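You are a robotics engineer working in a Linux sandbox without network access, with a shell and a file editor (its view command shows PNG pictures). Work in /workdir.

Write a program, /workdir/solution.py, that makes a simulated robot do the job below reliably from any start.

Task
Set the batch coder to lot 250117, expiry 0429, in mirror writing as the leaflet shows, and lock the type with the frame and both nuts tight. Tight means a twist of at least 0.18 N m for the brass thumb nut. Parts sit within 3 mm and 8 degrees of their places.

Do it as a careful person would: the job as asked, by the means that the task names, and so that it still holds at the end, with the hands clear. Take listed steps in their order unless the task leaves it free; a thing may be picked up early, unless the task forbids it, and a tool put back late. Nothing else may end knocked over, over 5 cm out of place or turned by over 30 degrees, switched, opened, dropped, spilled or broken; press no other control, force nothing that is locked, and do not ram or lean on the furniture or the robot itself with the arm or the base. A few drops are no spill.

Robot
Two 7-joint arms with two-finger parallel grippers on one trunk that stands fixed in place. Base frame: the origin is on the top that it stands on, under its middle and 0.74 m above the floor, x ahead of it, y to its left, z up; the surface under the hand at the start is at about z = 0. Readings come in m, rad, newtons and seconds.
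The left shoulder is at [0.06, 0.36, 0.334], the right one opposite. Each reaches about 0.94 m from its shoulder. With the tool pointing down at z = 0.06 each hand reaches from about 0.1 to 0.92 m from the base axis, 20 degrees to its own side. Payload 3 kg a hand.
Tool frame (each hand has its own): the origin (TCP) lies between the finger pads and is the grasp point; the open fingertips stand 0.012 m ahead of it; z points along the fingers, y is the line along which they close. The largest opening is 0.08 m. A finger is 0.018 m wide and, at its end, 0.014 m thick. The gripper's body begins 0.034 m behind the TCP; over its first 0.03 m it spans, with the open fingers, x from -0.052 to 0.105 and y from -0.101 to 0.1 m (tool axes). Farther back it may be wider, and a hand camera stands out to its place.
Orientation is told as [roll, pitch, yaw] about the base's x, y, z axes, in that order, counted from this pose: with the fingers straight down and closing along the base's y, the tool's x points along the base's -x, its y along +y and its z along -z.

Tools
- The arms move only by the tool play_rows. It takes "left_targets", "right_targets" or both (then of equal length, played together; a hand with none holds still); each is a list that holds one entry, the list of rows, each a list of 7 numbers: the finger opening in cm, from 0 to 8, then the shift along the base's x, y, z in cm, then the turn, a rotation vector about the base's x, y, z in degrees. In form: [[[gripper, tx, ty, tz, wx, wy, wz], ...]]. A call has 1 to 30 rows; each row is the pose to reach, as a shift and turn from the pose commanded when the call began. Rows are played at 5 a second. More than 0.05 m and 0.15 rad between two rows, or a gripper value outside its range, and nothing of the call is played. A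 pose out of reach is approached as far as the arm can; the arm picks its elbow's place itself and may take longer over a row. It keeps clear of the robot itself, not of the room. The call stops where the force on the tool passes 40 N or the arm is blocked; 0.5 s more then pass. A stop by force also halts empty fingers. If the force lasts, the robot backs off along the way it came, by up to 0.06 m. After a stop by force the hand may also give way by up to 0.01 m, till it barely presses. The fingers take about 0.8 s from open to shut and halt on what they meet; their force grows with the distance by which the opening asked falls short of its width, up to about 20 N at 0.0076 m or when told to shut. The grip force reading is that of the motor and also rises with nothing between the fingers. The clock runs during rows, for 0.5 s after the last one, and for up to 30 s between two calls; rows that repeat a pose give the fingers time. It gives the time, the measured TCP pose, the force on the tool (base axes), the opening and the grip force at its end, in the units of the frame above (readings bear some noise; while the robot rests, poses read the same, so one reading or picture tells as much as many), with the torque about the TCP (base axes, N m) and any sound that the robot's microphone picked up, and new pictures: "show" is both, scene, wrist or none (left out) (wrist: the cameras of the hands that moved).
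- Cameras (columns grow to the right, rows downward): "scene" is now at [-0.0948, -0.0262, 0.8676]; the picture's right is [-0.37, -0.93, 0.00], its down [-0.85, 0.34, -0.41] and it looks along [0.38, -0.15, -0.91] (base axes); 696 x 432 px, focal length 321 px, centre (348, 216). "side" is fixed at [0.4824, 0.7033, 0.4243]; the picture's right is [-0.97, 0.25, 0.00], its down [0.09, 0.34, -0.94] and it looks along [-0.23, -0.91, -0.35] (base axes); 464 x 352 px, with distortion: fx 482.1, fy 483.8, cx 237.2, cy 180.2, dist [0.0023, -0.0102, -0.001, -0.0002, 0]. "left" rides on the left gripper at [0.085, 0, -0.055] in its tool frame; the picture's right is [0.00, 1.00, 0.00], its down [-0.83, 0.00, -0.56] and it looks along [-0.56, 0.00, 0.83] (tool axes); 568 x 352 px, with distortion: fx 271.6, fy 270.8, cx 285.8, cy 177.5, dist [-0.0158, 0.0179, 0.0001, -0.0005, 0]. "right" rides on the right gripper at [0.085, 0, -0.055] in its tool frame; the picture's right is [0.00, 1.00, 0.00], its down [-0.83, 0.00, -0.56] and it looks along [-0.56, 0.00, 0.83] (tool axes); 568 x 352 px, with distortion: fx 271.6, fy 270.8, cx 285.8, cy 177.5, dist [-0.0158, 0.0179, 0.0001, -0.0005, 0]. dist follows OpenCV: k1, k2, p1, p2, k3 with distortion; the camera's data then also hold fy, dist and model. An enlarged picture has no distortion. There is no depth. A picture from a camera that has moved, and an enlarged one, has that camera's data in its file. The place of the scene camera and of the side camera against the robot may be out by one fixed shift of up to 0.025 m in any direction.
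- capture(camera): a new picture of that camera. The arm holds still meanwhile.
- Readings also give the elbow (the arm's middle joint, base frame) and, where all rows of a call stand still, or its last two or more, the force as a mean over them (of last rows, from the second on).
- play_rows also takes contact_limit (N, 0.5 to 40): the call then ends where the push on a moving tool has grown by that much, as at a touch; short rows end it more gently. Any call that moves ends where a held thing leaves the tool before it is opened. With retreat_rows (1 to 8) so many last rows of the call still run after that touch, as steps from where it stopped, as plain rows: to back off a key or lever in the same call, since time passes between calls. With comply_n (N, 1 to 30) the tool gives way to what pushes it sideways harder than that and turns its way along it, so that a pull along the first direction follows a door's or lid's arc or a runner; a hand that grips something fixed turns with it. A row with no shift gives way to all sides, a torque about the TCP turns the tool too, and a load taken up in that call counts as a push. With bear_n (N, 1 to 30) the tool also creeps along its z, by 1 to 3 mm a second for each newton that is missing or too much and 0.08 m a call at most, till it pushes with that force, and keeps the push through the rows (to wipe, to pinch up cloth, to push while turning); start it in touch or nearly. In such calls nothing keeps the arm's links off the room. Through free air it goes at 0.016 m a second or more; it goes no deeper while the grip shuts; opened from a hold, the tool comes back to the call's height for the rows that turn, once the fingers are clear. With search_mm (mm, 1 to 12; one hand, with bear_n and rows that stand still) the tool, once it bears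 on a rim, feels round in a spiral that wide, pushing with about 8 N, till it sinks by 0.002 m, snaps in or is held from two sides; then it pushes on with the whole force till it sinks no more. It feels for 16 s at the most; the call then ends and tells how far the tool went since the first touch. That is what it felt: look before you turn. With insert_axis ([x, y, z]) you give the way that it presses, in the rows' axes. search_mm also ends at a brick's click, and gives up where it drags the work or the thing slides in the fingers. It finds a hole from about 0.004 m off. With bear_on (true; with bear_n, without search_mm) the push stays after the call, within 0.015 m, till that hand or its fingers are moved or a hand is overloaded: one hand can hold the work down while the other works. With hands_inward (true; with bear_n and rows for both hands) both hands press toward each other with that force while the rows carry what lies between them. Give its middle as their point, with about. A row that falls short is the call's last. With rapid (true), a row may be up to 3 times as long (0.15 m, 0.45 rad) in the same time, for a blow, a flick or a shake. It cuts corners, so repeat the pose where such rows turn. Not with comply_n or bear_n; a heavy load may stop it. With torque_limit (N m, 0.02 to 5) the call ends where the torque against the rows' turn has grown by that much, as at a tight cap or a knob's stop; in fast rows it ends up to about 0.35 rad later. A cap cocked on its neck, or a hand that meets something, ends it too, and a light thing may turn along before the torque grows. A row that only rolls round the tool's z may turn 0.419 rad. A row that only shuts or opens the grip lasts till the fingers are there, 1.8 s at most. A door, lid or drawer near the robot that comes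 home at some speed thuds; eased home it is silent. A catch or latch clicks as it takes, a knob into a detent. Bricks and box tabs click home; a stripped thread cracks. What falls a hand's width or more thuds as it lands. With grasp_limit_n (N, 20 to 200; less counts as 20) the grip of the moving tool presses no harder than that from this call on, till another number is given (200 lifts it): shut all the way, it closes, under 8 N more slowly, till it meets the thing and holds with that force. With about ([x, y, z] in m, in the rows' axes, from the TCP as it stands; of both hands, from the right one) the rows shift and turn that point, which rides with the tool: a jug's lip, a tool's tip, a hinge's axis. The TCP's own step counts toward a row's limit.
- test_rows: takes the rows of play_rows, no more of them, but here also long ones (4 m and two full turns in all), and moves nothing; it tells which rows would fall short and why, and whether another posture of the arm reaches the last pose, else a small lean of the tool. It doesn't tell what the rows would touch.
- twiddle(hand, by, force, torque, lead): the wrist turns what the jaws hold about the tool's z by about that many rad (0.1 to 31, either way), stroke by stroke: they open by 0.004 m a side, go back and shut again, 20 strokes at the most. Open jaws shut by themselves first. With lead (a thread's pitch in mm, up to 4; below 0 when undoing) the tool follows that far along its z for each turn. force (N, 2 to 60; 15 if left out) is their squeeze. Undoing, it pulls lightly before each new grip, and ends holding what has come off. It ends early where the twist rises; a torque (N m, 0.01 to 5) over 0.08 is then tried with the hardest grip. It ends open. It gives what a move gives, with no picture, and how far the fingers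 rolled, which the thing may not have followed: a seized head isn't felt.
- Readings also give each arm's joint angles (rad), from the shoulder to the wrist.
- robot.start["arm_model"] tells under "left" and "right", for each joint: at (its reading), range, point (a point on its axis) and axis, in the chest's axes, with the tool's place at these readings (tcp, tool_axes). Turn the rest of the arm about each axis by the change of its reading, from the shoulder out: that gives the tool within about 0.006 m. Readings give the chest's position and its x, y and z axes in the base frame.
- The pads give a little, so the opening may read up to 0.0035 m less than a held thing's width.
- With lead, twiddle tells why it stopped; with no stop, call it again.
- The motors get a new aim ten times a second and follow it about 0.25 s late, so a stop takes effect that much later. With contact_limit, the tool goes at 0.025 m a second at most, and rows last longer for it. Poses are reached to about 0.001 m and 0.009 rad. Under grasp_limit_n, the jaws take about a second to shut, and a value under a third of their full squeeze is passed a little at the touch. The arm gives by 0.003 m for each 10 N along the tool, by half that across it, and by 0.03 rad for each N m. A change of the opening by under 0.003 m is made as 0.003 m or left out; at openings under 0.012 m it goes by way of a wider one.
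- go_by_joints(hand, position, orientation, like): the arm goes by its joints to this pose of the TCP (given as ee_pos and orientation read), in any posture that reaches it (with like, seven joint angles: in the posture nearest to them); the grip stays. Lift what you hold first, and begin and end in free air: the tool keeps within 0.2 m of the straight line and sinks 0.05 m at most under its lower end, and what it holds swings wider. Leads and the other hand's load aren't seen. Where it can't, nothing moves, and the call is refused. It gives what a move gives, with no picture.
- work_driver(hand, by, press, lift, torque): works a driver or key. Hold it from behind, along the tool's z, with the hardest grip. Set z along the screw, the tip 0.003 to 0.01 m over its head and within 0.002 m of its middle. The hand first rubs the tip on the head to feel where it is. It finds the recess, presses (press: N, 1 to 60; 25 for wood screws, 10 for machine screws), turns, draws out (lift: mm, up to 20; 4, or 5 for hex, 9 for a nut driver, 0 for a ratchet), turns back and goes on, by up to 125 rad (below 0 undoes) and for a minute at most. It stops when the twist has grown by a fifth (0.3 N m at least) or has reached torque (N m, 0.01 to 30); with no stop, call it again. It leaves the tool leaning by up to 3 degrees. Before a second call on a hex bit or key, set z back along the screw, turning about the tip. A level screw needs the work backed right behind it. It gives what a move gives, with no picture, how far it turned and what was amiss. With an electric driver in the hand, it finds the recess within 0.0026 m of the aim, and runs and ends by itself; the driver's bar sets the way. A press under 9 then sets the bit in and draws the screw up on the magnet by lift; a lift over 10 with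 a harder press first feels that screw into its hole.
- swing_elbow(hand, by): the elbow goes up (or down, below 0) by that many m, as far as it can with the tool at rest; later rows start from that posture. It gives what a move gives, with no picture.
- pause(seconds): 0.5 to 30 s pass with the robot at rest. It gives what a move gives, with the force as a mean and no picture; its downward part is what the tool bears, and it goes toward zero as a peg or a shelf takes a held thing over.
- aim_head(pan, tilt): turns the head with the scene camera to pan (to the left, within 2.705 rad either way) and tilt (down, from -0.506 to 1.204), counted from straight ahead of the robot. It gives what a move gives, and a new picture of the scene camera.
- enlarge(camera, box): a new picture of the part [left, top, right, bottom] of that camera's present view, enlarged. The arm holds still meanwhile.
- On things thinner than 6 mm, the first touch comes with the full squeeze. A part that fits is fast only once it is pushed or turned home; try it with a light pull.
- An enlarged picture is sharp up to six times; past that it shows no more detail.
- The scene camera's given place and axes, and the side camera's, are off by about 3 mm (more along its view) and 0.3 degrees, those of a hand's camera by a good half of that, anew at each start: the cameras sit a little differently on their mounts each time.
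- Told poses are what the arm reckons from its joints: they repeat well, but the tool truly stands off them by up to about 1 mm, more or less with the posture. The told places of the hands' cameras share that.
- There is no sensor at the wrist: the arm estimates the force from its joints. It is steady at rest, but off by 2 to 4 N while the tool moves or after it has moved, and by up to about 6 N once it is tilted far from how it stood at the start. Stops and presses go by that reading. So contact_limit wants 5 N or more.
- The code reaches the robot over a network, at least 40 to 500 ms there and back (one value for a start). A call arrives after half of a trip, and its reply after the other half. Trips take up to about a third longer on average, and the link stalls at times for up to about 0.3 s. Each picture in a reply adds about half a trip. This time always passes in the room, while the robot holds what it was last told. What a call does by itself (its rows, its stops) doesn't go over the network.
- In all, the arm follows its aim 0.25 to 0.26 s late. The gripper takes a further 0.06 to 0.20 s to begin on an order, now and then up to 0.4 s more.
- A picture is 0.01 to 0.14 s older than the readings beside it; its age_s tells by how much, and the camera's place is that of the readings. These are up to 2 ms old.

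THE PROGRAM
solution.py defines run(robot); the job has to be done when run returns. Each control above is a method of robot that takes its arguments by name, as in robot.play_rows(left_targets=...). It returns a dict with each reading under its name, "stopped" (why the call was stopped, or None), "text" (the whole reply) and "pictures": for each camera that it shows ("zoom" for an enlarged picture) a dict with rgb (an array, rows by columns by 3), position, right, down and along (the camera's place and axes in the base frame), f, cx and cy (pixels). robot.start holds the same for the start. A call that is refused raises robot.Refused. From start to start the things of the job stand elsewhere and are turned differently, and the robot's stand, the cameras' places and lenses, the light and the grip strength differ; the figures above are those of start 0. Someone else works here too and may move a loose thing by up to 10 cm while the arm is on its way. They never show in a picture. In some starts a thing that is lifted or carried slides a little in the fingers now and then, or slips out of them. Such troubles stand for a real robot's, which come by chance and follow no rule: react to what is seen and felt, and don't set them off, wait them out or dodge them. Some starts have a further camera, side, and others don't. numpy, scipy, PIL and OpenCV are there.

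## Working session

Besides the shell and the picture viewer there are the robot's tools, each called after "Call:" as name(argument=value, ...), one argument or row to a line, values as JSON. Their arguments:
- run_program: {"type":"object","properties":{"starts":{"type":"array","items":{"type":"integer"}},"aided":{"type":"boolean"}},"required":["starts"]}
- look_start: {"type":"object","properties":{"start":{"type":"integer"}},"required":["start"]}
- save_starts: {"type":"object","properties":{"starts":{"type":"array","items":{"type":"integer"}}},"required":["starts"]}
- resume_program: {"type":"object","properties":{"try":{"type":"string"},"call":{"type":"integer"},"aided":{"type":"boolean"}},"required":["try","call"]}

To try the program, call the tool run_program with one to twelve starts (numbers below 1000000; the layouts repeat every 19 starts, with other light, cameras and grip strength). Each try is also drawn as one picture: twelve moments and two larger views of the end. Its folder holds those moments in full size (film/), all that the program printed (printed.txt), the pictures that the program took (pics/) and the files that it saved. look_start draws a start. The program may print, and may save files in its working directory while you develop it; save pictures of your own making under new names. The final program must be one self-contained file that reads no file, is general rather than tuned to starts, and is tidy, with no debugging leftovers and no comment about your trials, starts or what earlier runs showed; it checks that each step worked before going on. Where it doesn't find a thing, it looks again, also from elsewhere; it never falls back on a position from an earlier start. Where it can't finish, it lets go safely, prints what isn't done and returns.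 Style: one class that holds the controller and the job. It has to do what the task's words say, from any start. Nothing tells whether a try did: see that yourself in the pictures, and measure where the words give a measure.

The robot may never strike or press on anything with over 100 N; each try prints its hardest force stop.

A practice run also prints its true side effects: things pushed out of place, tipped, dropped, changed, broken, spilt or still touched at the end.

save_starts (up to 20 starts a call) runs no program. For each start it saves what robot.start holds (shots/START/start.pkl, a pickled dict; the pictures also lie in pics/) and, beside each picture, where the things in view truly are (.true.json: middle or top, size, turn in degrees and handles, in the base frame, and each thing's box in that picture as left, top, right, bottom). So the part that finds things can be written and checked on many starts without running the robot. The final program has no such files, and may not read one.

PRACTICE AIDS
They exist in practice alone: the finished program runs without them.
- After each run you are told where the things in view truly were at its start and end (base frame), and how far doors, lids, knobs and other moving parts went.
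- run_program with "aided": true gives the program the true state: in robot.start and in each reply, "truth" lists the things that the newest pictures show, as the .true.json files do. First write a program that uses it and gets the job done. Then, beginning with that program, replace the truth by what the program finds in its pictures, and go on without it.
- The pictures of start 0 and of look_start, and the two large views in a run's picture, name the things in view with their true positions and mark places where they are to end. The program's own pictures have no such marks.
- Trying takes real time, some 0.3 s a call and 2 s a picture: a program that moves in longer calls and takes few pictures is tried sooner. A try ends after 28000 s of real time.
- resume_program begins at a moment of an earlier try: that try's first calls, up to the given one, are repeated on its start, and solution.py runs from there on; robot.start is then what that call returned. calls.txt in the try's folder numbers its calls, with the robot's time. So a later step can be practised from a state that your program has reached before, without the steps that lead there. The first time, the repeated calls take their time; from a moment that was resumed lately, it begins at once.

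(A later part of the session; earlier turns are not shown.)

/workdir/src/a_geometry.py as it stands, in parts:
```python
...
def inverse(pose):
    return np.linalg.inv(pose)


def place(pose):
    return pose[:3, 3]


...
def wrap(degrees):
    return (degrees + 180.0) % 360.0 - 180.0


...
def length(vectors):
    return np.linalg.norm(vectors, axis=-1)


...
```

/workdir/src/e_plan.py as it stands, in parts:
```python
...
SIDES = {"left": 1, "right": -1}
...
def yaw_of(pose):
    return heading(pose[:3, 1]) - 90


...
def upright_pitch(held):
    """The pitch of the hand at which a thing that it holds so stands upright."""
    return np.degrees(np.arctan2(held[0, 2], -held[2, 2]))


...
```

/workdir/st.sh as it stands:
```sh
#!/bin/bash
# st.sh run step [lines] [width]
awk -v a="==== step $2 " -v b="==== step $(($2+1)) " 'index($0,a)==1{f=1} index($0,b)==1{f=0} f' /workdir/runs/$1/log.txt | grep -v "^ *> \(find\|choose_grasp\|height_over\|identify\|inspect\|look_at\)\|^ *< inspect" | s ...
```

Call:
run_program(
  starts=[9,1],
  aided=true,
)

```text
start 9: the program ran to its end; ended at 538 s after 448 calls; force stops 0; side effects: none; picture: runs/033_start9/film.png
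truly, at the start (base frame, m): blue type holder middle [0.32, -0.12, 0.029], turned -90.0 degrees; figure zero type middle [0.465, 0.111, 0.021], turned -10.0 degrees; figure zero type middle [0.498, -0.005, 0.021], turned -60.0 degrees; figure one type middle [0.444, -0.233, 0.021], turned -5.0 degrees; figure one type middle [0.29, 0.231, 0.007], turned -144.0 degrees; figure two type middle [0.212, 0.116, 0.021], turned 13.0 degrees; figure two type middle [0.205, 0.18, 0.021], turned -76.0 degrees; figure four type middle [0.516, -0.169, 0.01], turned -88.0 degrees; figure five type middle [0.46, -0.352, 0.021], turned -84.0 degrees; figure seven type middle [0.255, -0.244, 0.021], turned 95.0 degrees; figure nine type middle [0.187, -0.335, 0.007], turned -1.0 degrees; locking frame middle [0.435, -0.12, 0.019], turned -90.0 degrees; brass thumb nut middle [0.368, 0.062, 0.014], turned 115.0 degrees; brass thumb nut middle [0.412, -0.3, 0.014], turned -166.0 degrees; coder leaflet middle [0.625, -0.12, 0.133], turned -90.0 degrees; figure three type middle [0.345, -0.289, 0.021], turned -88.0 degrees
truly, at the end (base frame, m): blue type holder middle [0.32, -0.12, 0.029], turned -90.0 degrees; figure zero type middle [0.465, 0.111, 0.021], turned -10.0 degrees; figure zero type middle [0.498, -0.005, 0.021], turned -60.0 degrees; figure one type middle [0.444, -0.233, 0.021], turned -5.0 degrees; figure one type middle [0.336, -0.112, 0.037], turned -89.0 degrees; figure two type middle [0.212, 0.116, 0.021], turned 13.0 degrees; figure two type middle [0.205, 0.18, 0.021], turned -76.0 degrees; figure four type middle [0.44, 0.03, 0.018], turned 30.0 degrees; figure five type middle [0.46, -0.352, 0.021], turned -84.0 degrees; figure seven type middle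 [0.255, -0.244, 0.021], turned 95.0 degrees; figure nine type middle [0.187, -0.335, 0.007], turned 3.0 degrees; locking frame middle [0.435, -0.12, 0.019], turned -90.0 degrees; brass thumb nut middle [0.368, 0.062, 0.014], turned 115.0 degrees; brass thumb nut middle [0.412, -0.3, 0.014], turned -166.0 degrees
Trouble with type 4: there is no room to take hold of it
Trouble with type 4: there is no room to take hold of it
Trouble with type 4: there is no room to take hold of it
Trouble with type 4: there is no room to take hold of it
Trouble with type 4: there is no room to take hold of it
Trouble with type 4: there is no room to take hold of it
Trouble with type 9: there is no room to take hold of it
Trouble with type 9: there is no room to take hold of it
Trouble with type 9: there is no room to take hold of it
Trouble with type 9: there is no room to take hold of it
Trouble with type 9: there is no room to take hold of it
Trouble with type 9: there is no room to take hold of it

start 1: the program ran to its end; ended at 982 s after 919 calls; force stops 0; side effects: none; picture: runs/033_start1/film.png
truly, at the start (base frame, m): blue type holder middle [0.27, 0.08, 0.029], turned -90.0 degrees; figure zero type middle [0.351, 0.388, 0.021], turned 101.0 degrees; figure zero type middle [0.464, 0.102, 0.007], turned 5.0 degrees; figure one type middle [0.463, 0.235, 0.007], turned 177.0 degrees; figure one type middle [0.177, 0.357, 0.021], turned -26.0 degrees; figure two type middle [0.187, 0.18, 0.021], turned 87.0 degrees; figure two type middle [0.16, 0.13, 0.021], turned -82.0 degrees; figure four type middle [0.377, -0.045, 0.021], turned -72.0 degrees; figure five type middle [0.287, -0.269, 0.007], turned 41.0 degrees; figure seven type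 middle [0.183, 0.021, 0.021], turned -94.0 degrees; figure nine type middle [0.159, -0.07, 0.021], turned 113.0 degrees; locking frame middle [0.385, 0.08, 0.019], turned -90.0 degrees; brass thumb nut middle [0.359, 0.227, 0.014], turned 138.0 degrees; brass thumb nut middle [0.408, 0.193, 0.014], turned 86.0 degrees; coder leaflet middle [0.575, 0.08, 0.133], turned -90.0 degrees; coder work board middle [0.3, 0.08, 0.008], turned -90.0 degrees
truly, at the end (base frame, m): blue type holder middle [0.27, 0.08, 0.029], turned -90.0 degrees; figure zero type middle [0.351, 0.388, 0.021], turned 101.0 degrees; figure zero type middle [0.286, 0.072, 0.037], turned 90.0 degrees; figure one type middle [0.286, 0.089, 0.037], turned -90.0 degrees; figure one type middle [0.177, 0.357, 0.021], turned -26.0 degrees; figure two type middle [0.187, 0.18, 0.021], turned 87.0 degrees; figure two type middle [0.16, 0.13, 0.021], turned -83.0 degrees; figure four type middle [0.377, -0.045, 0.021], turned -72.0 degrees; figure five type middle [0.376, 0.278, 0.015], turned 49.0 degrees; figure seven type middle [0.183, 0.021, 0.021], turned -94.0 degrees; figure nine type middle [0.159, -0.07, 0.021], turned 113.0 degrees; locking frame middle [0.385, 0.08, 0.019], turned -90.0 degrees; brass thumb nut middle [0.359, 0.227, 0.014], turned 138.0 degrees; brass thumb nut middle [0.408, 0.193, 0.014], turned 86.0 degrees
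Trouble with type 5: none is to be seen
Trouble with type 5: none is to be seen
Trouble with type 5: none is to be seen
Trouble with type 5: none is to be seen
Trouble with type 5: none is to be seen
Trouble with type 5: none is to be seen
Trouble with type 1: there is no room to take hold of it
Trouble with type 1: no way is free
Trouble with type 1: no way is free
Trouble with type 1: no way is free
Trouble with type 1: no way is free
Trouble with type 1: no way is free
```

```bash
cd /workdir; grep -n "====\|odd" runs/033_start9/log.txt | cut -c1-200; ./st.sh 033_start9 2 1,70 190
```

```text
1:==== step 1 bench after call 0 cpu 0 15:22:47
85:odd [('4', array([ 516., -169.,   10.])), ('1', array([290., 231.,   7.])), ('9', array([ 187., -335.,    7.]))]
86:==== step 2 type 4 after call 72 cpu 8 15:24:33
232:==== step 3 type 1 after call 248 cpu 44 15:29:25
296:==== step 4 type 9 after call 293 cpu 46 15:31:27
406:==== step 5 clear after call 443 cpu 83 15:35:39
==== step 2 type 4 after call 72 cpu 8 15:24:33
< find <on its wide side None [288.9 229.7 6. ] y-163 z98 l90 g0 s1.45>
< choose_grasp <tilt right H[287.4 240.5 14.7] y97.8 p40.0 o34 c6.0>
 .74 79.0 l 11 [398.9 320.8 659.2] [0.4 0. 0.2] F [0.0, 0.7, -1.1] Tz 0.18 w 80.1 0.0 q3 0.0 q7 6 
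 .75 80.4 r 1 [401. -319.7 660.7] [-0.1 0.3 -0.1] F [1.6, 1.4, -0.4] Tz -0.03 w 33.9 0.1 q3 -0.2 q7 15 
 .76 86.2 r HOP hand=right [289.9 229.8 146.5] [-0.2 0.1 -82.1] F [1.9, 1.4, -0.6] Tz 0.09 w 33.9 0.1 q3 0.5 q7 -197 
 .78 87.4 r 2 [290.1 230.3 77.6] [-0.2 0.1 -82.2] F [0.6, 0.0, 0.2] Tz 0.05 w 33.9 0.1 q3 0.4 q7 -194 
 < identify <on its wide side 1 [288.4 229.6 5.5] y-82 z98 l92 g0 s1.55>
< find <on its narrow side None [513.5 -168.7 9.9] y92 z2 l97 g0 s1.38>
< choose_grasp <move right H[511. -168.8 15. ] y-178.2 p30.0 o18 c11.4>
 .83 96.0 r 30 [475.5 -100.2 93.3] [0.1 0.2 48.8] F [0.8, 2.2, 0.3] Tz -0.01 w 17.8 0.0 q3 -0.3 q7 -27 
 .84 98.1 r 7 [514.3 -168.7 80.9] [0.2 0. 1.8] F [1.0, 1.7, 0.8] Tz 0.04 w 17.8 0.0 q3 -0.5 q7 4 
 < identify <on its narrow side None [514.6 -169.6 10.5] y92 z2 l98 g0 s1.26>
< choose_grasp <move right H[510.1 -169.7 16.4] y2.0 p-20.0 o18 c11.1>
> pick <on its narrow side None [514.6 -169.6 10.5] y92 z2 l98 g0 s1.26> <move right H[510.1 -169.7 16.4] y2.0 p-20.0 o18 c11.1>
 .89 101.6 r 5 [510.9 -169.1 52.9] [0.1 -19.9 1.9] F [-0.5, 1.1, 0.4] Tz -0.09 w 17.8 0.1 q3 -0.3 q7 7 
 .91 104.0 r 8 contac=9 [511.2 -169.1 17. ] [0.1 -19.8 1.9] F [1.0, 1.3, 0.5] Tz -0.06 w 17.8 0.1 q3 -0.1 q7 8 
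 .92 105.2 r 1 grasp_=50 [511.1 -169. 17. ] [0.1 -20.3 1.9] F [0.2, 1.1, 0.4] Tz -0.09 w 12.6 34.2 q3 -0.1 q7 8 
 .93 106.1 r 1 [511.1 -169.7 52.3] [0.2 -20. 2. ] F [0.9, 2.8, -1.4] Tz -0.25 w 12.6 33.4 q3 -0.2 q7 6 
< pick True
> put_down [P[302.9 -128.4 24. ] y-90.0 l0.0] False
 .95 111.3 r 21 [442.6 26.5 45.9] [-0.3 -20.3 119.8] F [-0.3, 0.1, 1.2] Tz -0.12 w 12.6 34.0 q3 0.1 q7 -115 
 .96 113.3 r 5 contac=7 [442.1 26. 25.2] [0.1 -19.9 120.1] F [2.0, 1.5, 0.7] Tz -0.02 w 12.6 34.1 q3 0.1 q7 -117 row 5 (right hand): the force on the tool changed by as much as was asked; th
 > release 24.60 45
 .97 114.3 r 1 grasp_=50 [442. 26. 25.1] [0.1 -19.9 120.1] F [1.9, 1.7, -0.1] Tz -0.01 w 24.5 0.1 q3 0.1 q7 -117 
 .98 115.4 r 2 [441.3 25.9 69.8] [0.1 -19.9 120.1] F [1.3, 1.0, -1.1] Tz -0.05 w 24.5 0.0 q3 0.1 q7 -113 
< find <on its wide side None [186.4 -334.8 6.3] y-98 z-177 l90 g0 s1.30>
 ! RuntimeError('there is no room to take hold of it')
> recover
 .99 120.7 r 1 grasp_=50 [441.7 26. 69.7] [0.1 -19.9 120.1] F [1.5, 0.9, -1.0] Tz -0.07 w 28.7 0.0 q3 0.1 q7 -113 
 .100 121.6 r 1 [442.1 25.5 93.3] [0.1 -19.9 120.1] F [1.1, 1.8, -0.2] Tz 0.02 w 28.7 0.2 q3 0.1 q7 -110 
 .102 127.4 r 23 [431. -169.3 281.7] [-0.3 24.9 0. ] F [2.2, 1.7, 0.2] Tz 0.05 w 80.1 0.0 q3 -0.4 q7 21 
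 .105 129.5 r 5 [360.6 -249.4 271.5] [0. 34.8 0.1] F [2.3, 1.4, 1.6] Tz 0.11 w 80.1 0.0 q3 -0.5 q7 17 
 .108 132.7 r 11 [400.9 -319.9 661.8] [-0.1 -0.1 0.1] F [1.6, 0.8, -1.3] Tz 0.07 w 80.1 0.1 q3 -0.4 q7 20 
 .110 136.0 l 12 [429.5 169.9 279.4] [0.3 25. 0. ] F [-0.4, -0.6, -1.0] Tz 0.13 w 80.1 0.0 q3 0.2 q7 18 
 .113 138.0 l 5 [359.5 249.9 269. ] [0. 34.7 0.3] F [-0.5, -1.2, -1.2] Tz 0.11 w 80.1 0.0 q3 0.1 q7 10 
 > look_over [..]
 > locate_holder [..]
 > locate_frame [..]
 > survey [[..],[..]]
 .116 140.9 l 5 [429.7 170.2 279.8] [-0.1 25.2 0. ] F [-0.4, -0.3, -2.2] Tz 0.16 w 80.1 0.1 q3 0.2 q7 18 
 .119 143.0 l 5 [359.4 249.9 269.1] [0.1 35. 0.2] F [0.7, -2.8, -1.6] Tz -0.01 w 80.1 0.1 q3 0.1 q7 10 
 .122 146.3 l 11 [399.5 321.3 659.4] [0.1 0. -0.3] F [-0.3, 0.7, -0.8] Tz 0.03 w 80.1 0.0 q3 0.0 q7 5 
 .124 149.6 r 12 [430.9 -169.6 280.9] [-0.2 25. 0. ] F [0.7, 0.3, 2.0] Tz 0.16 w 80.1 0.0 q3 -0.4 q7 21 
 .127 151.7 r 5 [360.4 -249. 271.5] [0.3 34.7 0. ] F [1.9, 2.4, 1.3] Tz 0.27 w 80.1 0.1 q3 -0.5 q7 17 
< find <on its wide side None [186.4 -334.8 6.3] y-98 z-177 l90 g0 s1.30>
 ! RuntimeError('there is no room to take hold of it')
> recover
 .129 156.6 r 1 grasp_=50 [360.4 -249. 271.4] [0.2 34.7 0. ] F [1.9, 2.4, 1.3] Tz 0.25 w 80.1 0.0 q3 -0.5 q7 17 
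 .130 157.4 r 1 [360.4 -249. 271.4] [0.2 34.7 0. ] F [1.9, 2.4, 1.3] Tz 0.26 w 80.1 0.0 q3 -0.5 q7 17 
 .132 159.3 r 5 [431.5 -169.4 280.7] [-0.1 25.2 -0.3] F [1.3, 1.4, 0.2] Tz 0.01 w 80.1 0.0 q3 -0.4 q7 21 
 .135 161.3 r 5 [360.9 -249.8 271.1] [0.1 35.1 -0.2] F [1.5, 1.4, 1.1] Tz 0.21 w 80.1 0.0 q3 -0.5 q7 17 
 .138 164.6 r 11 [400.2 -319.9 661.6] [0. -0.1 0.1] F [0.3, 1.4, 0.0] Tz -0.03 w 80.1 0.1 q3 -0.3 q7 19 
 .140 167.8 l 12 [429.5 170.3 279.5] [0.2 24.8 0.3] F [-0.3, 0.8, -0.3] Tz 0.16 w 80.1 0.1 q3 0.2 q7 18 
 .143 169.9 l 5 [359.5 250.6 269.8] [-0.3 34.8 0.1] F [-1.1, -1.0, 0.5] Tz 0.1 w 80.1 0.1 q3 0.2 q7 10 
 > look_over [..]
 > locate_holder [..]
 > locate_frame [..]
 > survey [[..],[..]]
 .146 172.7 l 5 [429.9 170. 278.9] [0.1 25.2 0.3] F [-1.1, 0.6, -0.3] Tz 0.29 w 80.1 0.0 q3 0.2 q7 18 
 .149 175.0 l 5 [359.9 250.1 269.4] [-0.2 35. 0.1] F [0.4, -1.3, -0.8] Tz 0.11 w 80.1 0.0 q3 0.2 q7 10 
 .152 178.3 l 11 [398.6 320.7 659.5] [0. 0.1 0.1] F [0.7, 0.7, -0.8] Tz -0.18 w 80.1 0.0 q3 0.0 q7 5 
 .154 181.6 r 12 [431.4 -169. 281. ] [-0.2 25. 0. ] F [1.4, 1.6, 1.7] Tz 0.15 w 80.1 0.0 q3 -0.4 q7 21 
 .157 183.7 r 5 [360.5 -249.5 271.2] [0.3 34.9 -0.2] F [2.2, 1.2, 2.1] Tz 0.14 w 80.1 0.2 q3 -0.4 q7 17 
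< find <on its wide side None [186.4 -334.8 6.3] y-98 z-177 l90 g0 s1.30>
 ! RuntimeError('there is no room to take hold of it')
> recover
 .159 188.9 r 1 grasp_=50 [360.7 -249.4 271.2] [0.2 34.9 -0.2] F [2.2, 1.2, 2.1] Tz 0.14 w 80.1 0.0 q3 -0.4 q7 17 
 .160 189.7 r 1 [360.7 -249.4 271.2] [0.2 34.9 -0.2] F [2.2, 1.2, 2.0] Tz 0.12 w 80.1 0.1 q3 -0.4 q7 17 
 .162 191.6 r 5 [430.8 -169.5 281.6] [-0.2 25. 0.1] F [2.0, 1.0, 1.2] Tz 0.04 w 80.1 0.1 q3 -0.3 q7 20 
```

```bash
cd /workdir && ./st.sh 033_start9 4 1,24 210; sed -n 78,84p runs/033_start9/log.txt | cut -c1-250; grep "^holder" runs/033_start9/log.txt; grep -n "====\|odd" runs/033_start1/log.txt | cut -c1-200;
```

```text
==== step 4 type 9 after call 293 cpu 46 15:31:27
< find <on its wide side None [186.4 -334.8 6.3] y-98 z-177 l90 g0 s1.30>
 ! RuntimeError('there is no room to take hold of it')
> recover
 .294 364.4 r 1 grasp_=50 [336. -111. 83.1] [0.3 -0.5 90.5] F [1.0, 1.9, 0.6] Tz 0.04 w 23.1 0.0 q3 0.4 q7 -44 
 .295 365.2 r 1 [335.9 -111.3 92.4] [0.3 -0.6 90.4] F [1.0, 0.9, 0.1] Tz -0.07 w 23.1 0.2 q3 0.4 q7 -47 
 .297 370.1 r 17 [431. -169.2 281. ] [-0.1 25.1 0.2] F [2.2, 0.6, 0.3] Tz 0.01 w 79.8 0.1 q3 0.3 q7 18 
 .300 372.1 r 5 [360.6 -249.4 271.5] [0. 35.1 -0.1] F [1.9, 0.9, 2.3] Tz 0.1 w 79.8 0.1 q3 0.2 q7 10 
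 .303 375.4 r 11 [400.6 -319.4 660.6] [-0.1 0.2 0. ] F [0.5, 1.7, -0.3] Tz 0.02 w 79.8 0.1 q3 0.1 q7 4 
 .305 378.6 l 12 [429.5 170. 279. ] [-0.1 25.1 0. ] F [-0.8, -0.2, -0.8] Tz 0.27 w 80.1 0.0 q3 0.3 q7 18 
 .308 380.7 l 5 [359. 250.4 269.3] [0.1 34.9 0.3] F [-1.7, -0.2, -1.3] Tz 0.28 w 80.1 0.0 q3 0.2 q7 9 
 > look_over [..]
 > locate_holder [..]
 > locate_frame [..]
 > survey [[..],[..]]
 .311 383.9 l 5 [429.6 170.1 279.4] [0.1 25.1 -0.2] F [0.2, 0.7, -1.3] Tz 0.16 w 80.1 0.0 q3 0.3 q7 18 
 .314 386.0 l 5 [360. 249.9 270. ] [-0.1 34.9 0. ] F [-0.7, -0.3, -1.0] Tz 0.23 w 80.1 0.0 q3 0.2 q7 9 
 .317 389.3 l 11 [399.3 320.6 659.8] [-0.2 0. -0.1] F [0.4, 0.6, -1.8] Tz 0.06 w 80.1 0.1 q3 0.1 q7 3 
 .319 392.5 r 12 [430.6 -169.5 280.9] [0.2 25. 0.1] F [1.7, 1.5, 0.4] Tz 0.03 w 79.8 0.1 q3 0.3 q7 18 
 .322 394.7 r 5 [360.5 -249.9 271.1] [0.3 34.8 0. ] F [1.9, 3.1, 2.3] Tz 0.27 w 79.8 0.1 q3 0.2 q7 9 
< find <on its wide side None [186.4 -334.8 6.3] y-98 z-177 l90 g0 s1.30>
 ! RuntimeError('there is no room to take hold of it')
> recover
 .324 400.5 r 1 grasp_=50 [360.6 -249.7 271.1] [0.2 34.8 0.1] F [1.8, 3.1, 2.3] Tz 0.25 w 79.8 0.1 q3 0.2 q7 9 
  have <upright 0 [462.5 111.   20.5] y-10 z-15 l0 g8.00636 s1.59>
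  have <upright 0 [495.8  -4.8  20.4] y-60 z-61 l0 g8.00636 s1.69>
  have <on its narrow side None [ 513.5 -168.7    9.9] y92 z2 l97 g0 s1.38>
  have <on its wide side None [ 186.4 -334.8    6.3] y-98 z-177 l90 g0 s1.30>
  have <on its wide side None [288.9 229.7   6. ] y-163 z98 l90 g0 s1.45>
  have <upright 2 [204.1 179.9  20.3] y-75 z-114 l0 g8.00636 s1.68>
  have <upright 2 [211.  115.8  20. ] y13 z-150 l0 g8.00636 s1.66>
holder P[ 318.9 -119.9   32. ] y-90.0 l0.0 board P[ 349.  -120.4   12.5] y0.1 l0.0 leaflet P[ 526.  -119.5   -0. ] y-0.0 l0.1 frame <frame None [ 434.  -119.4   20. ] y-90 z-175 l1 g8 s0.00> [array([ 1.68, -1.02,  0.52, -0.  ,  0.14,  0.06]), array([ 1.12,  0.02, -1.26, -0.21, -0.06, -0.06])]
1:==== step 1 bench after call 0 cpu 0 15:22:47
91:odd [('0', array([464., 102.,   7.])), ('1', array([463., 235.,   7.])), ('5', array([ 287., -269.,    7.])), ('1', array([177., 357.,  21.]))]
92:==== step 2 type 0 after call 78 cpu 13 15:24:52
241:==== step 3 type 1 after call 185 cpu 24 15:28:51
301:==== step 4 type 5 after call 227 cpu 27 15:30:23
575:==== step 5 type 1 after call 697 cpu 91 15:41:52
766:==== step 6 clear after call 911 cpu 127 15:47:22
```

```bash
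cd /workdir && ./st.sh 033_start1 2 1,75 170
```

```text
==== step 2 type 0 after call 78 cpu 13 15:24:52
< find <on its wide side None [464.6 101.4 6. ] y-93 z1 l90 g0 s1.46>
< choose_grasp <move left H[462.1 101.4 16.7] y-178.9 p30.0 o27 c14.4>
 .81 89.5 l 8 [464.9 101.4 75.6] [0. 0.1 0.9] F [-0.7, 0.7, 1.3] Tz -0.02 w 26.8 0.0 q3 0.1 q7 36 
 < identify <on its wide side None [465.7 101.7 5.5] y125 z1 l91 g0 s1.23>
< choose_grasp <move left H[460.4 101.4 16.2] y-179.0 p30.0 o28 c14.8>
> pick <on its wide side None [465.7 101.7 5.5] y125 z1 l91 g0 s1.23> <move left H[460.4 101.4 16.2] y-179.0 p30.0 o28 c14.8>
 .86 99.3 l 30 [461.2 101.8 112.8] [-0.1 30.1 -179. ] F [-0.7, 1.5, 0.8] Tz 0.04 w 26.8 0.1 q3 0.1 q7 -59 
 .87 100.4 l 2 [461.7 101.6 51. ] [-0.1 30.1 -179. ] F [-0.4, 1.1, 0.8] Tz 0.06 w 26.8 0.0 q3 0.1 q7 -41 
 .89 102.8 l 8 contac=9 [461. 102. 15.6] [-0.1 30. -179. ] F [-1.6, 1.6, 1.4] Tz 0.02 w 26.8 0.1 q3 0.1 q7 -35 
 .90 104.1 l 1 grasp_=50 [461. 102. 15.7] [-0.1 30. -179. ] F [-1.6, 1.6, 1.4] Tz 0.02 w 21.6 20.8 q3 0.1 q7 -35 
 .91 105.0 l 1 [461. 102.1 50.5] [-0.1 30.1 -179. ] F [-0.7, 1.8, 1.0] Tz -0.06 w 21.6 20.8 q3 0.1 q7 -41 
< pick True
> put_down [P[284.5 70.2 24. ] y-90.2 l0.0,P[284.5 70.2 24. ] y89.8 l0.0] False
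 .93 108.7 l 11 [417.7 331.6 44.4] [0.1 30. -120. ] F [-1.3, 1.0, 0.8] Tz -0.03 w 21.6 20.9 q3 -0.1 q7 -24 
 .94 110.4 l 5 contac=7 [417.1 330.7 23.8] [0.1 29.9 -120. ] F [0.2, 1.6, 0.2] Tz 0.03 w 21.6 20.9 q3 -0.1 q7 -19 
 > release 33.60 45
 .95 111.5 l 1 grasp_=50 [417.1 330.8 23.6] [0.1 29.9 -120. ] F [0.1, 1.6, 0.3] Tz -0.01 w 33.4 0.0 q3 -0.1 q7 -19 
 .96 112.5 l 2 [416.8 331.2 68.4] [0. 29.8 -120. ] F [-0.8, 1.0, -0.1] Tz 0.06 w 33.4 0.0 q3 -0.1 q7 -31 
< find <on its wide side None [286.4 -267.8 6.1] y7 z-131 l90 g0 s1.44>
< choose_grasp <move left H[281.8 -273.1 13.3] y-109.1 p0.0 o40 c13.0>
 .99 119.6 l 27 [286.7 -267.5 76.1] [0. 0.1 93.8] F [-0.8, 0.0, 1.2] Tz 0.05 w 40.5 0.0 q3 0.4 q7 -183 
 < identify <on its wide side None [286.6 -269.5 5.9] y168 z-131 l90 g0 s1.35>
< choose_grasp <move left H[282. -274.8 13.3] y-109.1 p0.0 o47 c11.0>
> pick <on its wide side None [286.6 -269.5 5.9] y168 z-131 l90 g0 s1.35> <move left H[282. -274.8 13.3] y-109.1 p0.0 o47 c11.0>
 .103 122.6 l 2 [286.7 -267.3 144.6] [0. 0.2 93.9] F [-0.9, 0.5, 1.1] Tz 0.11 w 47.5 0.1 q3 0.4 q7 -184 
 .104 126.9 l HOP hand=left [282.4 -274.3 144.7] [-0.1 -0.1 -109.1] F [-0.4, 0.7, 0.3] Tz 0.04 w 47.5 0.1 q3 0.0 q7 -38 
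 .106 128.5 l 3 [282.4 -274. 47.9] [-0.1 0. -109.1] F [-1.4, -0.1, 0.2] Tz 0.02 w 47.5 0.1 q3 -0.0 q7 -39 
 .108 131.0 l 8 contac=9 [282.5 -274.8 12.6] [-0.1 0. -109.1] F [-1.0, 1.1, 1.7] Tz 0.11 w 47.5 0.1 q3 -0.0 q7 -39 
 .109 132.2 l 1 grasp_=50 [282.9 -275.1 12.8] [-0.1 -0.1 -109.2] F [-0.1, -0.3, 2.3] Tz 0.11 w 16.5 20.7 q3 -0.0 q7 -39 
 .110 133.1 l 1 [282. -273.7 47.3] [-0.1 0. -109.1] F [-1.3, 0.5, 0.9] Tz 0.07 w 16.5 21.0 q3 0.0 q7 -39 
< pick True
> put_down [P[284.5 70.2 24. ] y-90.2 l0.0,P[284.5 70.2 24. ] y89.8 l0.0] False
 .111 135.1 l 3 [282.7 -273.8 144.8] [-0.2 0. -109.1] F [-2.1, 0.0, 0.8] Tz 0.01 w 16.5 21.1 q3 -0.0 q7 -39 
 .112 138.9 l HOP hand=left [371.4 269.7 145.1] [-0.1 -0.1 -120.1] F [-1.2, 0.3, 0.7] Tz 0.0 w 16.5 21.1 q3 0.8 q7 -125 
 .114 141.1 l 3 [371.7 270. 41.3] [-0.1 -0.2 -120. ] F [-0.7, 0.0, 0.5] Tz 0.13 w 16.5 21.1 q3 0.5 q7 -65 
 .115 143.1 l 5 contac=7 [371.3 269.8 21.3] [-0.1 -0.1 -120.1] F [0.1, 0.7, 1.5] Tz 0.08 w 16.5 20.9 q3 0.3 q7 -55 row 5 (left hand): the force on the tool changed by as 
 > release 28.50 45
 .116 144.2 l 1 grasp_=50 [371.3 269.8 21.3] [-0.1 -0.1 -120.1] F [0.0, 0.7, 0.7] Tz 0.07 w 28.6 0.0 q3 0.3 q7 -55 
 .117 145.3 l 2 [371.5 270. 65.7] [-0.1 -0.2 -120.1] F [0.9, 0.6, 0.7] Tz 0.11 w 28.6 0.1 q3 0.8 q7 -82 
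< find <on its wide side None [374.6 275.5 14.5] y154 z-120 l90 g8 s1.35>
< choose_grasp <tilt right H[369.1 266.1 22.7] y-120.0 p40.0 o34 c1.9>
 .118 147.4 l 2 [371.9 269.2 145.4] [0.2 0.1 -120.2] F [-0.7, 1.0, 0.2] Tz 0.1 w 28.6 0.1 q3 1.0 q7 -130 
 .119 151.4 l HOP hand=left [400.1 320.8 659.6] [-0.1 0. 0. ] F [0.0, 0.9, 0.5] Tz -0.02 w 28.6 0.1 q3 0.0 q7 6 
 .121 152.5 l 1 [400.1 320.7 659.5] [-0.1 0. -0.1] F [0.2, 0.7, 0.7] Tz 0.02 w 28.6 0.1 q3 0.0 q7 6 
 .123 158.1 r 21 [374.5 275.2 86.1] [-0.1 0. 60.1] F [1.1, 0.9, 0.2] Tz -0.07 w 33.9 0.1 q3 0.4 q7 17 
 < identify <on its wide side 5 [376. 279. 13.5] y51 z-121 l91 g8.00899 s1.43>
< find <on its wide side None [461.8 233.2 6.1] y96 z-0 l90 g0 s1.34>
< choose_grasp <move right H[459.3 233.2 14.9] y179.7 p30.0 o27 c13.4>
 .128 162.8 r 10 [461.4 232.8 77. ] [0.2 0.2 -0.1] F [-0.2, 0.2, 0.6] Tz -0.2 w 26.8 0.1 q3 0.2 q7 63 
 < identify <on its wide side None [466.2 235.5 5.3] y176 z-0 l91 g0 s1.10>
 .test row 1, 2 (row 1: joint 7 at its end (1 is at the shoulder); short by 0.007 m and 1.361 rad; another posture of the arm )
< choose_grasp <move right H[460.7 235.5 14.9] y179.8 p30.0 o27 c13.8>
> pick <on its wide side None [466.2 235.5 5.3] y176 z-0 l91 g0 s1.10> <move right H[460.7 235.5 14.9] y179.8 p30.0 o27 c13.8>
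 .133 171.5 r 30 [460.5 234.9 114.9] [-0.3 30.2 179.8] F [-0.3, -1.1, -2.2] Tz -0.15 w 26.8 0.1 q3 0.5 q7 -76 
 .134 172.6 r 2 [460.7 234.7 51.3] [0. 30. 179.6] F [0.3, 0.2, -1.9] Tz -0.04 w 26.8 0.0 q3 0.4 q7 -72 
 .136 175.0 r 8 contac=9 [460.7 234.4 16. ] [0. 30. 179.7] F [-0.3, -0.5, -2.1] Tz -0.16 w 26.8 0.1 q3 0.4 q7 -70 
 .137 176.1 r 1 grasp_=50 [460.9 234.7 16. ] [0. 30. 179.7] F [-0.1, -0.6, -2.1] Tz -0.13 w 21.3 20.5 q3 0.4 q7 -70 
 .138 177.1 r 1 [460.8 234. 50.4] [0. 30. 179.7] F [1.2, -0.9, -3.6] Tz -0.14 w 21.3 21.2 q3 0.4 q7 -72 
< pick True
> put_down [P[284.5 70.2 24. ] y-90.2 l0.0,P[284.5 70.2 24. ] y89.8 l0.0] False
 .140 183.9 r 29 [411.1 -145. 45.2] [0. 29.9 0. ] F [0.7, 1.9, 1.4] Tz -0.08 w 21.3 20.7 q3 0.2 q7 17 
 .141 185.6 r 5 contac=7 [411.2 -145. 24.3] [-0.1 30. 0.1] F [-0.8, 1.2, 1.1] Tz -0.06 w 21.3 20.9 q3 0.2 q7 17 
 > release 33.30 45
 .142 186.7 r 1 grasp_=50 [411.1 -145. 24.2] [-0.1 30. 0.1] F [-1.0, 1.2, 1.2] Tz -0.06 w 33.4 0.2 q3 0.2 q7 17 
 .143 187.7 r 2 [410.5 -145.2 68.7] [-0.1 29.9 0. ] F [1.7, 1.0, 1.0] Tz -0.07 w 33.4 0.1 q3 0.2 q7 18 
< find <on its wide side None [419.4 335.6 14.5] y60 z60 l90 g8 s1.23>
< choose_grasp <tilt left H[424.9 345. 22.7] y60.0 p40.0 o34 c1.0>
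 .145 192.1 r 16 [399.8 -321. 660.8] [-0.1 0. 0.2] F [1.2, 0.3, 0.7] Tz -0.27 w 33.4 0.1 q3 -0.0 q7 6 
 .147 196.9 l 18 [419.6 336. 84.1] [0.1 0.1 -119.9] F [-1.3, 0.4, -0.1] Tz 0.03 w 33.4 0.0 q3 -0.5 q7 -122 
 < identify <on its wide side None [417.6 332.8 15.1] y56 z60 l89 g8.00899 s1.25>
 .test row 1, 2 (row 1: joint 2, 7 at its end (1 is at the shoulder); short by 0.004 m and 0.785 rad; another posture of the arm )
< choose_grasp <tilt left H[422.3 342.5 22.7] y70.9 p40.0 o41 c1.8>
> pick <on its wide side None [417.6 332.8 15.1] y56 z60 l89 g8.00899 s1.25> <tilt left H[422.3 342.5 22.7] y70.9 p40.0 o41 c1.8>
 .152 205.1 l 30 [423.4 342.5 145.1] [0.2 38.5 64.5] F [-0.4, -0.1, 0.5] Tz -0.06 w 41.6 0.1 q3 -0.4 q7 27 
```

```bash
cd /workdir && ./st.sh 033_start1 5 1,200 230 | grep -v "^ .[0-9]* [0-9.]* [lr] [0-9]* .*q3 [-0-9.]* q7 [-0-9]* $\|> l\|> survey" | head -50; ./st.sh 033_start1 2 76,160 200 | grep "pick\|put_down\|identify\|held\|read\|!"
```

```text
==== step 5 type 1 after call 697 cpu 91 15:41:52
< find <upright 1 [176.4 356. 19.9] y-27 z-158 l0 g8.00899 s1.62>
 .test row 1, 2 (row 1: the robot's body; short by 0.012 m and 0.035 rad; no clear posture from here; it does with the tool turned by [-0.122, 0.07, 0.227] rad about th
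< choose_grasp <move right H[180.9 353.7 35.6] y-26.5 p58.0 o27 c16.8>
 .refused go_by_joints it found no way there; nothing moved
 .refused go_by_joints it found no way there; nothing moved
 !go failed H[223.8 371.9 129.9] y-161.5 p0.0
 .refused go_by_joints it found no way there; nothing moved
 .refused go_by_joints it found no way there; nothing moved
 !go failed H[221.1 333.7 129.9] y153.5 p0.0
 .710 766.6 r HOP hand=right [214.5 241.4 170.3] [-0.1 0.1 108.6] F [1.2, -0.5, 0.9] Tz -0.15 w 27.5 0.1 q3 0.0 q7 -32 
 < identify <upright 1 [177. 357.2 20. ] y-26 z87 l0 g8.00248 s1.64>
 .test row 1, 2 (row 1: the robot's body; short by 0.006 m and 0.087 rad; no clear posture from here)
 .test row 1, 2 (row 1: the robot's body; short by 0.011 m and 0.209 rad; no clear posture from here)
 ! RuntimeError('there is no room to take hold of it')
> recover
 .723 780.7 r 5 [359.9 -250.9 271.1] [0. 34.8 0.2] F [0.2, 1.2, 2.6] Tz -0.18 w 80.1 0.0 q3 -0.6 q7 18 UNSOUND-5 
 .725 781.8 r 1 [360.1 -250.6 271.1] [-0.1 34.8 0.3] F [0.3, 1.1, 2.5] Tz -0.18 w 80.1 0.0 q3 -0.6 q7 18 UNSOUND-5 
 .726 784.0 r HOP hand=right [400. -320.9 661.2] [0. 0.1 0.2] F [-0.1, -0.6, -1.0] Tz -0.28 w 80.1 0.0 q3 0.0 q7 6 
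< find <upright 1 [177. 357.2 20. ] y-26 z87 l0 g8.00248 s1.64>
 .test row 1, 2 (row 1: the robot's body; short by 0.012 m and 0.017 rad; no clear posture from here)
< choose_grasp <move left H[181.6 355.1 35.7] y-25.6 p58.0 o27 c17.1>
 ! RuntimeError('no way is free')
> recover
< find <upright 1 [177. 357.2 20. ] y-26 z87 l0 g8.00248 s1.64>
 .test row 1, 2 (row 1: the robot's body; short by 0.01 m and 0.017 rad; no clear posture from here; it does with the tool turned by [-0.122, 0.052, 0.227] rad about th
< choose_grasp <move right H[181.1 354.3 35.7] y-36.6 p58.0 o29 c18.7>
 < identify <upright 1 [177.2 357.4 20.1] y-26 z131 l0 g8.00489 s1.65>
 .test row 1, 2 (row 1: the other arm; short by 0.041 m and 1.658 rad; no clear posture from here)
< choose_grasp <move left H[182. 357.1 34.1] y-3.8 p54.0 o30 c24.7>
< find <upright 1 [177.2 357.4 20.1] y-26 z131 l0 g8.00489 s1.65>
< choose_grasp <move left H[182. 357.1 34.1] y-3.8 p54.0 o30 c24.7>
 ! RuntimeError('no way is free')
> recover
 .811 882.8 r HOP hand=right [430.1 -170.5 280.5] [-0.1 25. 0.1] F [0.7, 1.1, 1.5] Tz -0.16 w 80.1 0.1 q3 0.0 q7 19 
< find <upright 1 [177.2 357.4 20.1] y-26 z131 l0 g8.00489 s1.65>
< choose_grasp <move left H[182. 357.1 34.1] y-3.8 p54.0 o30 c24.1>
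 ! RuntimeError('no way is free')
> recover
< find <upright 1 [177.2 357.4 20.1] y-26 z131 l0 g8.00489 s1.65>
< choose_grasp <move left H[182. 357.1 34.1] y-3.8 p54.0 o30 c24.1>
 ! RuntimeError('no way is free')
> recover
< find <upright 1 [177.2 357.4 20.1] y-26 z131 l0 g8.00489 s1.65>
< choose_grasp <move left H[182. 357.1 34.1] y-3.8 p54.0 o30 c24.1>
 ! RuntimeError('no way is free')
< pick True
> put_down [P[284.5 70.2 24. ] y-90.2 l0.0,P[284.5 70.2 24. ] y89.8 l0.0] True
 < identify <upright 0 [417.1 339.6 19.8] y120 z-56 l0 g8.00899 s1.66>
> pick <upright 0 [417.1 339.6 19.8] y120 z-56 l0 g8.00899 s1.66> <fit left H[417.2 339.5 36.3] y-60.2 p0.0 o34 c1.2>
< pick True
 held 177 TYPE P[284. 70.4 68.9] y89.7 l0.2 moved [0.2 0.55 -0.14 0.02 -0. 0.08] share 0.78
 held 180 TYPE P[285.9 70.9 37.9] y89.9 l0.2 moved [0.32 -0.04 0.5 0.13 -0. 0.19] share 0.94
.182 243.5 l 3 bear_n=8 search=3 [286.4 71.7 51.9] [0.5 -0.7 -89.9] F [-0.7, -0.6, 0.9] Tz -0.09 w 16.3 21.4 q3 0.1 q7 -31 row 3 (left hand): it sank and bears again, or is held from two sides; the co
read 185 0 0.91 
```

```bash
cd /workdir && cat > /tmp/o5.py <<'E'
import sys; sys.path.insert(0,'/workdir')
from devlib import *
from scipy.optimize import minimize
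D=[(o[0],o[1],o[3]) for o in pickle.load(open('runs/028_start9/oracle.pkl','rb'))]
D+=[(c[2],c[3],t) for c,t in pickle.load(open('runs/030_start1/oracle.pkl','rb'))]
for r in ('031_start1','032_start9'): D+=[(o[0],o[4],o[6]) for o in pickle.load(open('runs/%s/oracle.pkl'%r,'rb'))]
D=[(h,p,'every' in t or 'another' in t,t) for h,p,t in D if abs(p[1,3])>200 and p[1,3]*SIDES[h]<0 and 'stretched' not in t]
P=np.array([d[1] for d in D]); ok=np.array([d[2] for d in D]); print(len(D),ok.sum())
def marg(v):
    pts=np.array([(v[9],0,v[0]),(v[1],0,v[2]),(0,v[3],v[4]),(0,-v[3],v[4]),(0,0,0)]); R=np.array([v[5],v[6],v[7],v[7],v[8]])
    w=np.einsum('nij,kj->nki',P[:,:2,:3],pts)+P[:,None,:2,3]; w[...,1]=np.abs(w[...,1])
    return (length(w-[60,360])-R).min(1)
v=np.array([-56,74,-76,68,-55,163,139,139,118,0.])
def rep(v):
    m=marg(v); print(v,[(lo,int((ok&(m>=lo)&(m<hi)).sum()),int((~ok&(m>=lo)&(m<hi)).sum())) for lo,hi in ((-999,-10),(-10,-4),(-4,0),(0,4),(4,10),(10,20),(20,999))])
rep(v)
f=lambda x:np.minimum(np.logaddexp(0,-np.where(ok,1,-1)*marg(x)/2),np.where(ok,9,3)).sum()+0.002*((x-v)**2).sum()
r=minimize(f,v,method='Powell'); rep(r.x.round())
m=marg(r.x)
for d,mm in zip(D,m):
    if mm>6 and not d[2]: print(d[0],place(d[1]).round(),round(wrap(yaw_of(d[1]))),round(upright_pitch(inverse(d[1]))),round(mm),d[3][28:100])
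E
python3 /tmp/o5.py | cut -c1-200 | head -30
```

```text
494 132
[-56.  74. -76.  68. -55. 163. 139. 139. 118.   0.] [(-999, 0, 316), (-10, 7, 26), (-4, 9, 7), (0, 20, 4), (4, 19, 3), (10, 24, 3), (20, 53, 3)]
[-53. 102. -79.  72. -66. 160. 120. 136. 118.   6.] [(-999, 0, 290), (-10, 0, 46), (-4, 5, 16), (0, 19, 3), (4, 28, 0), (10, 23, 4), (20, 57, 3)]
right [256. 409.  15.] -148 20 31  row 1, 2 (row 1: the arm would meet the robot's body; short by 0.199 m 
right [257. 263.  15.] -172 40 12  row 1, 2 (row 1: joint 7 at its end (1 is at the shoulder); short by 0.
right [269. 402.  15.] 179 20 41  row 1, 2 (row 1: the arm would meet the other arm; short by 0.042 m and
right [174. 214.  15.] -121 40 13  row 2 (row 2: the arm would meet the robot's body; short by 0.119 m and
right [239. 217.  15.] -161 40 10  row 1, 2 (row 1: the arm would meet the other arm; short by 0.05 m and 
right [265. 430.  15.] -120 20 21  row 1, 2 (row 1: the arm would meet the robot's body; short by 0.148 m 
left [ 266. -372.   15.] -144 20 13 row 1, 2 (row 1: the arm would meet the other arm; short by 0.058 m and 
```

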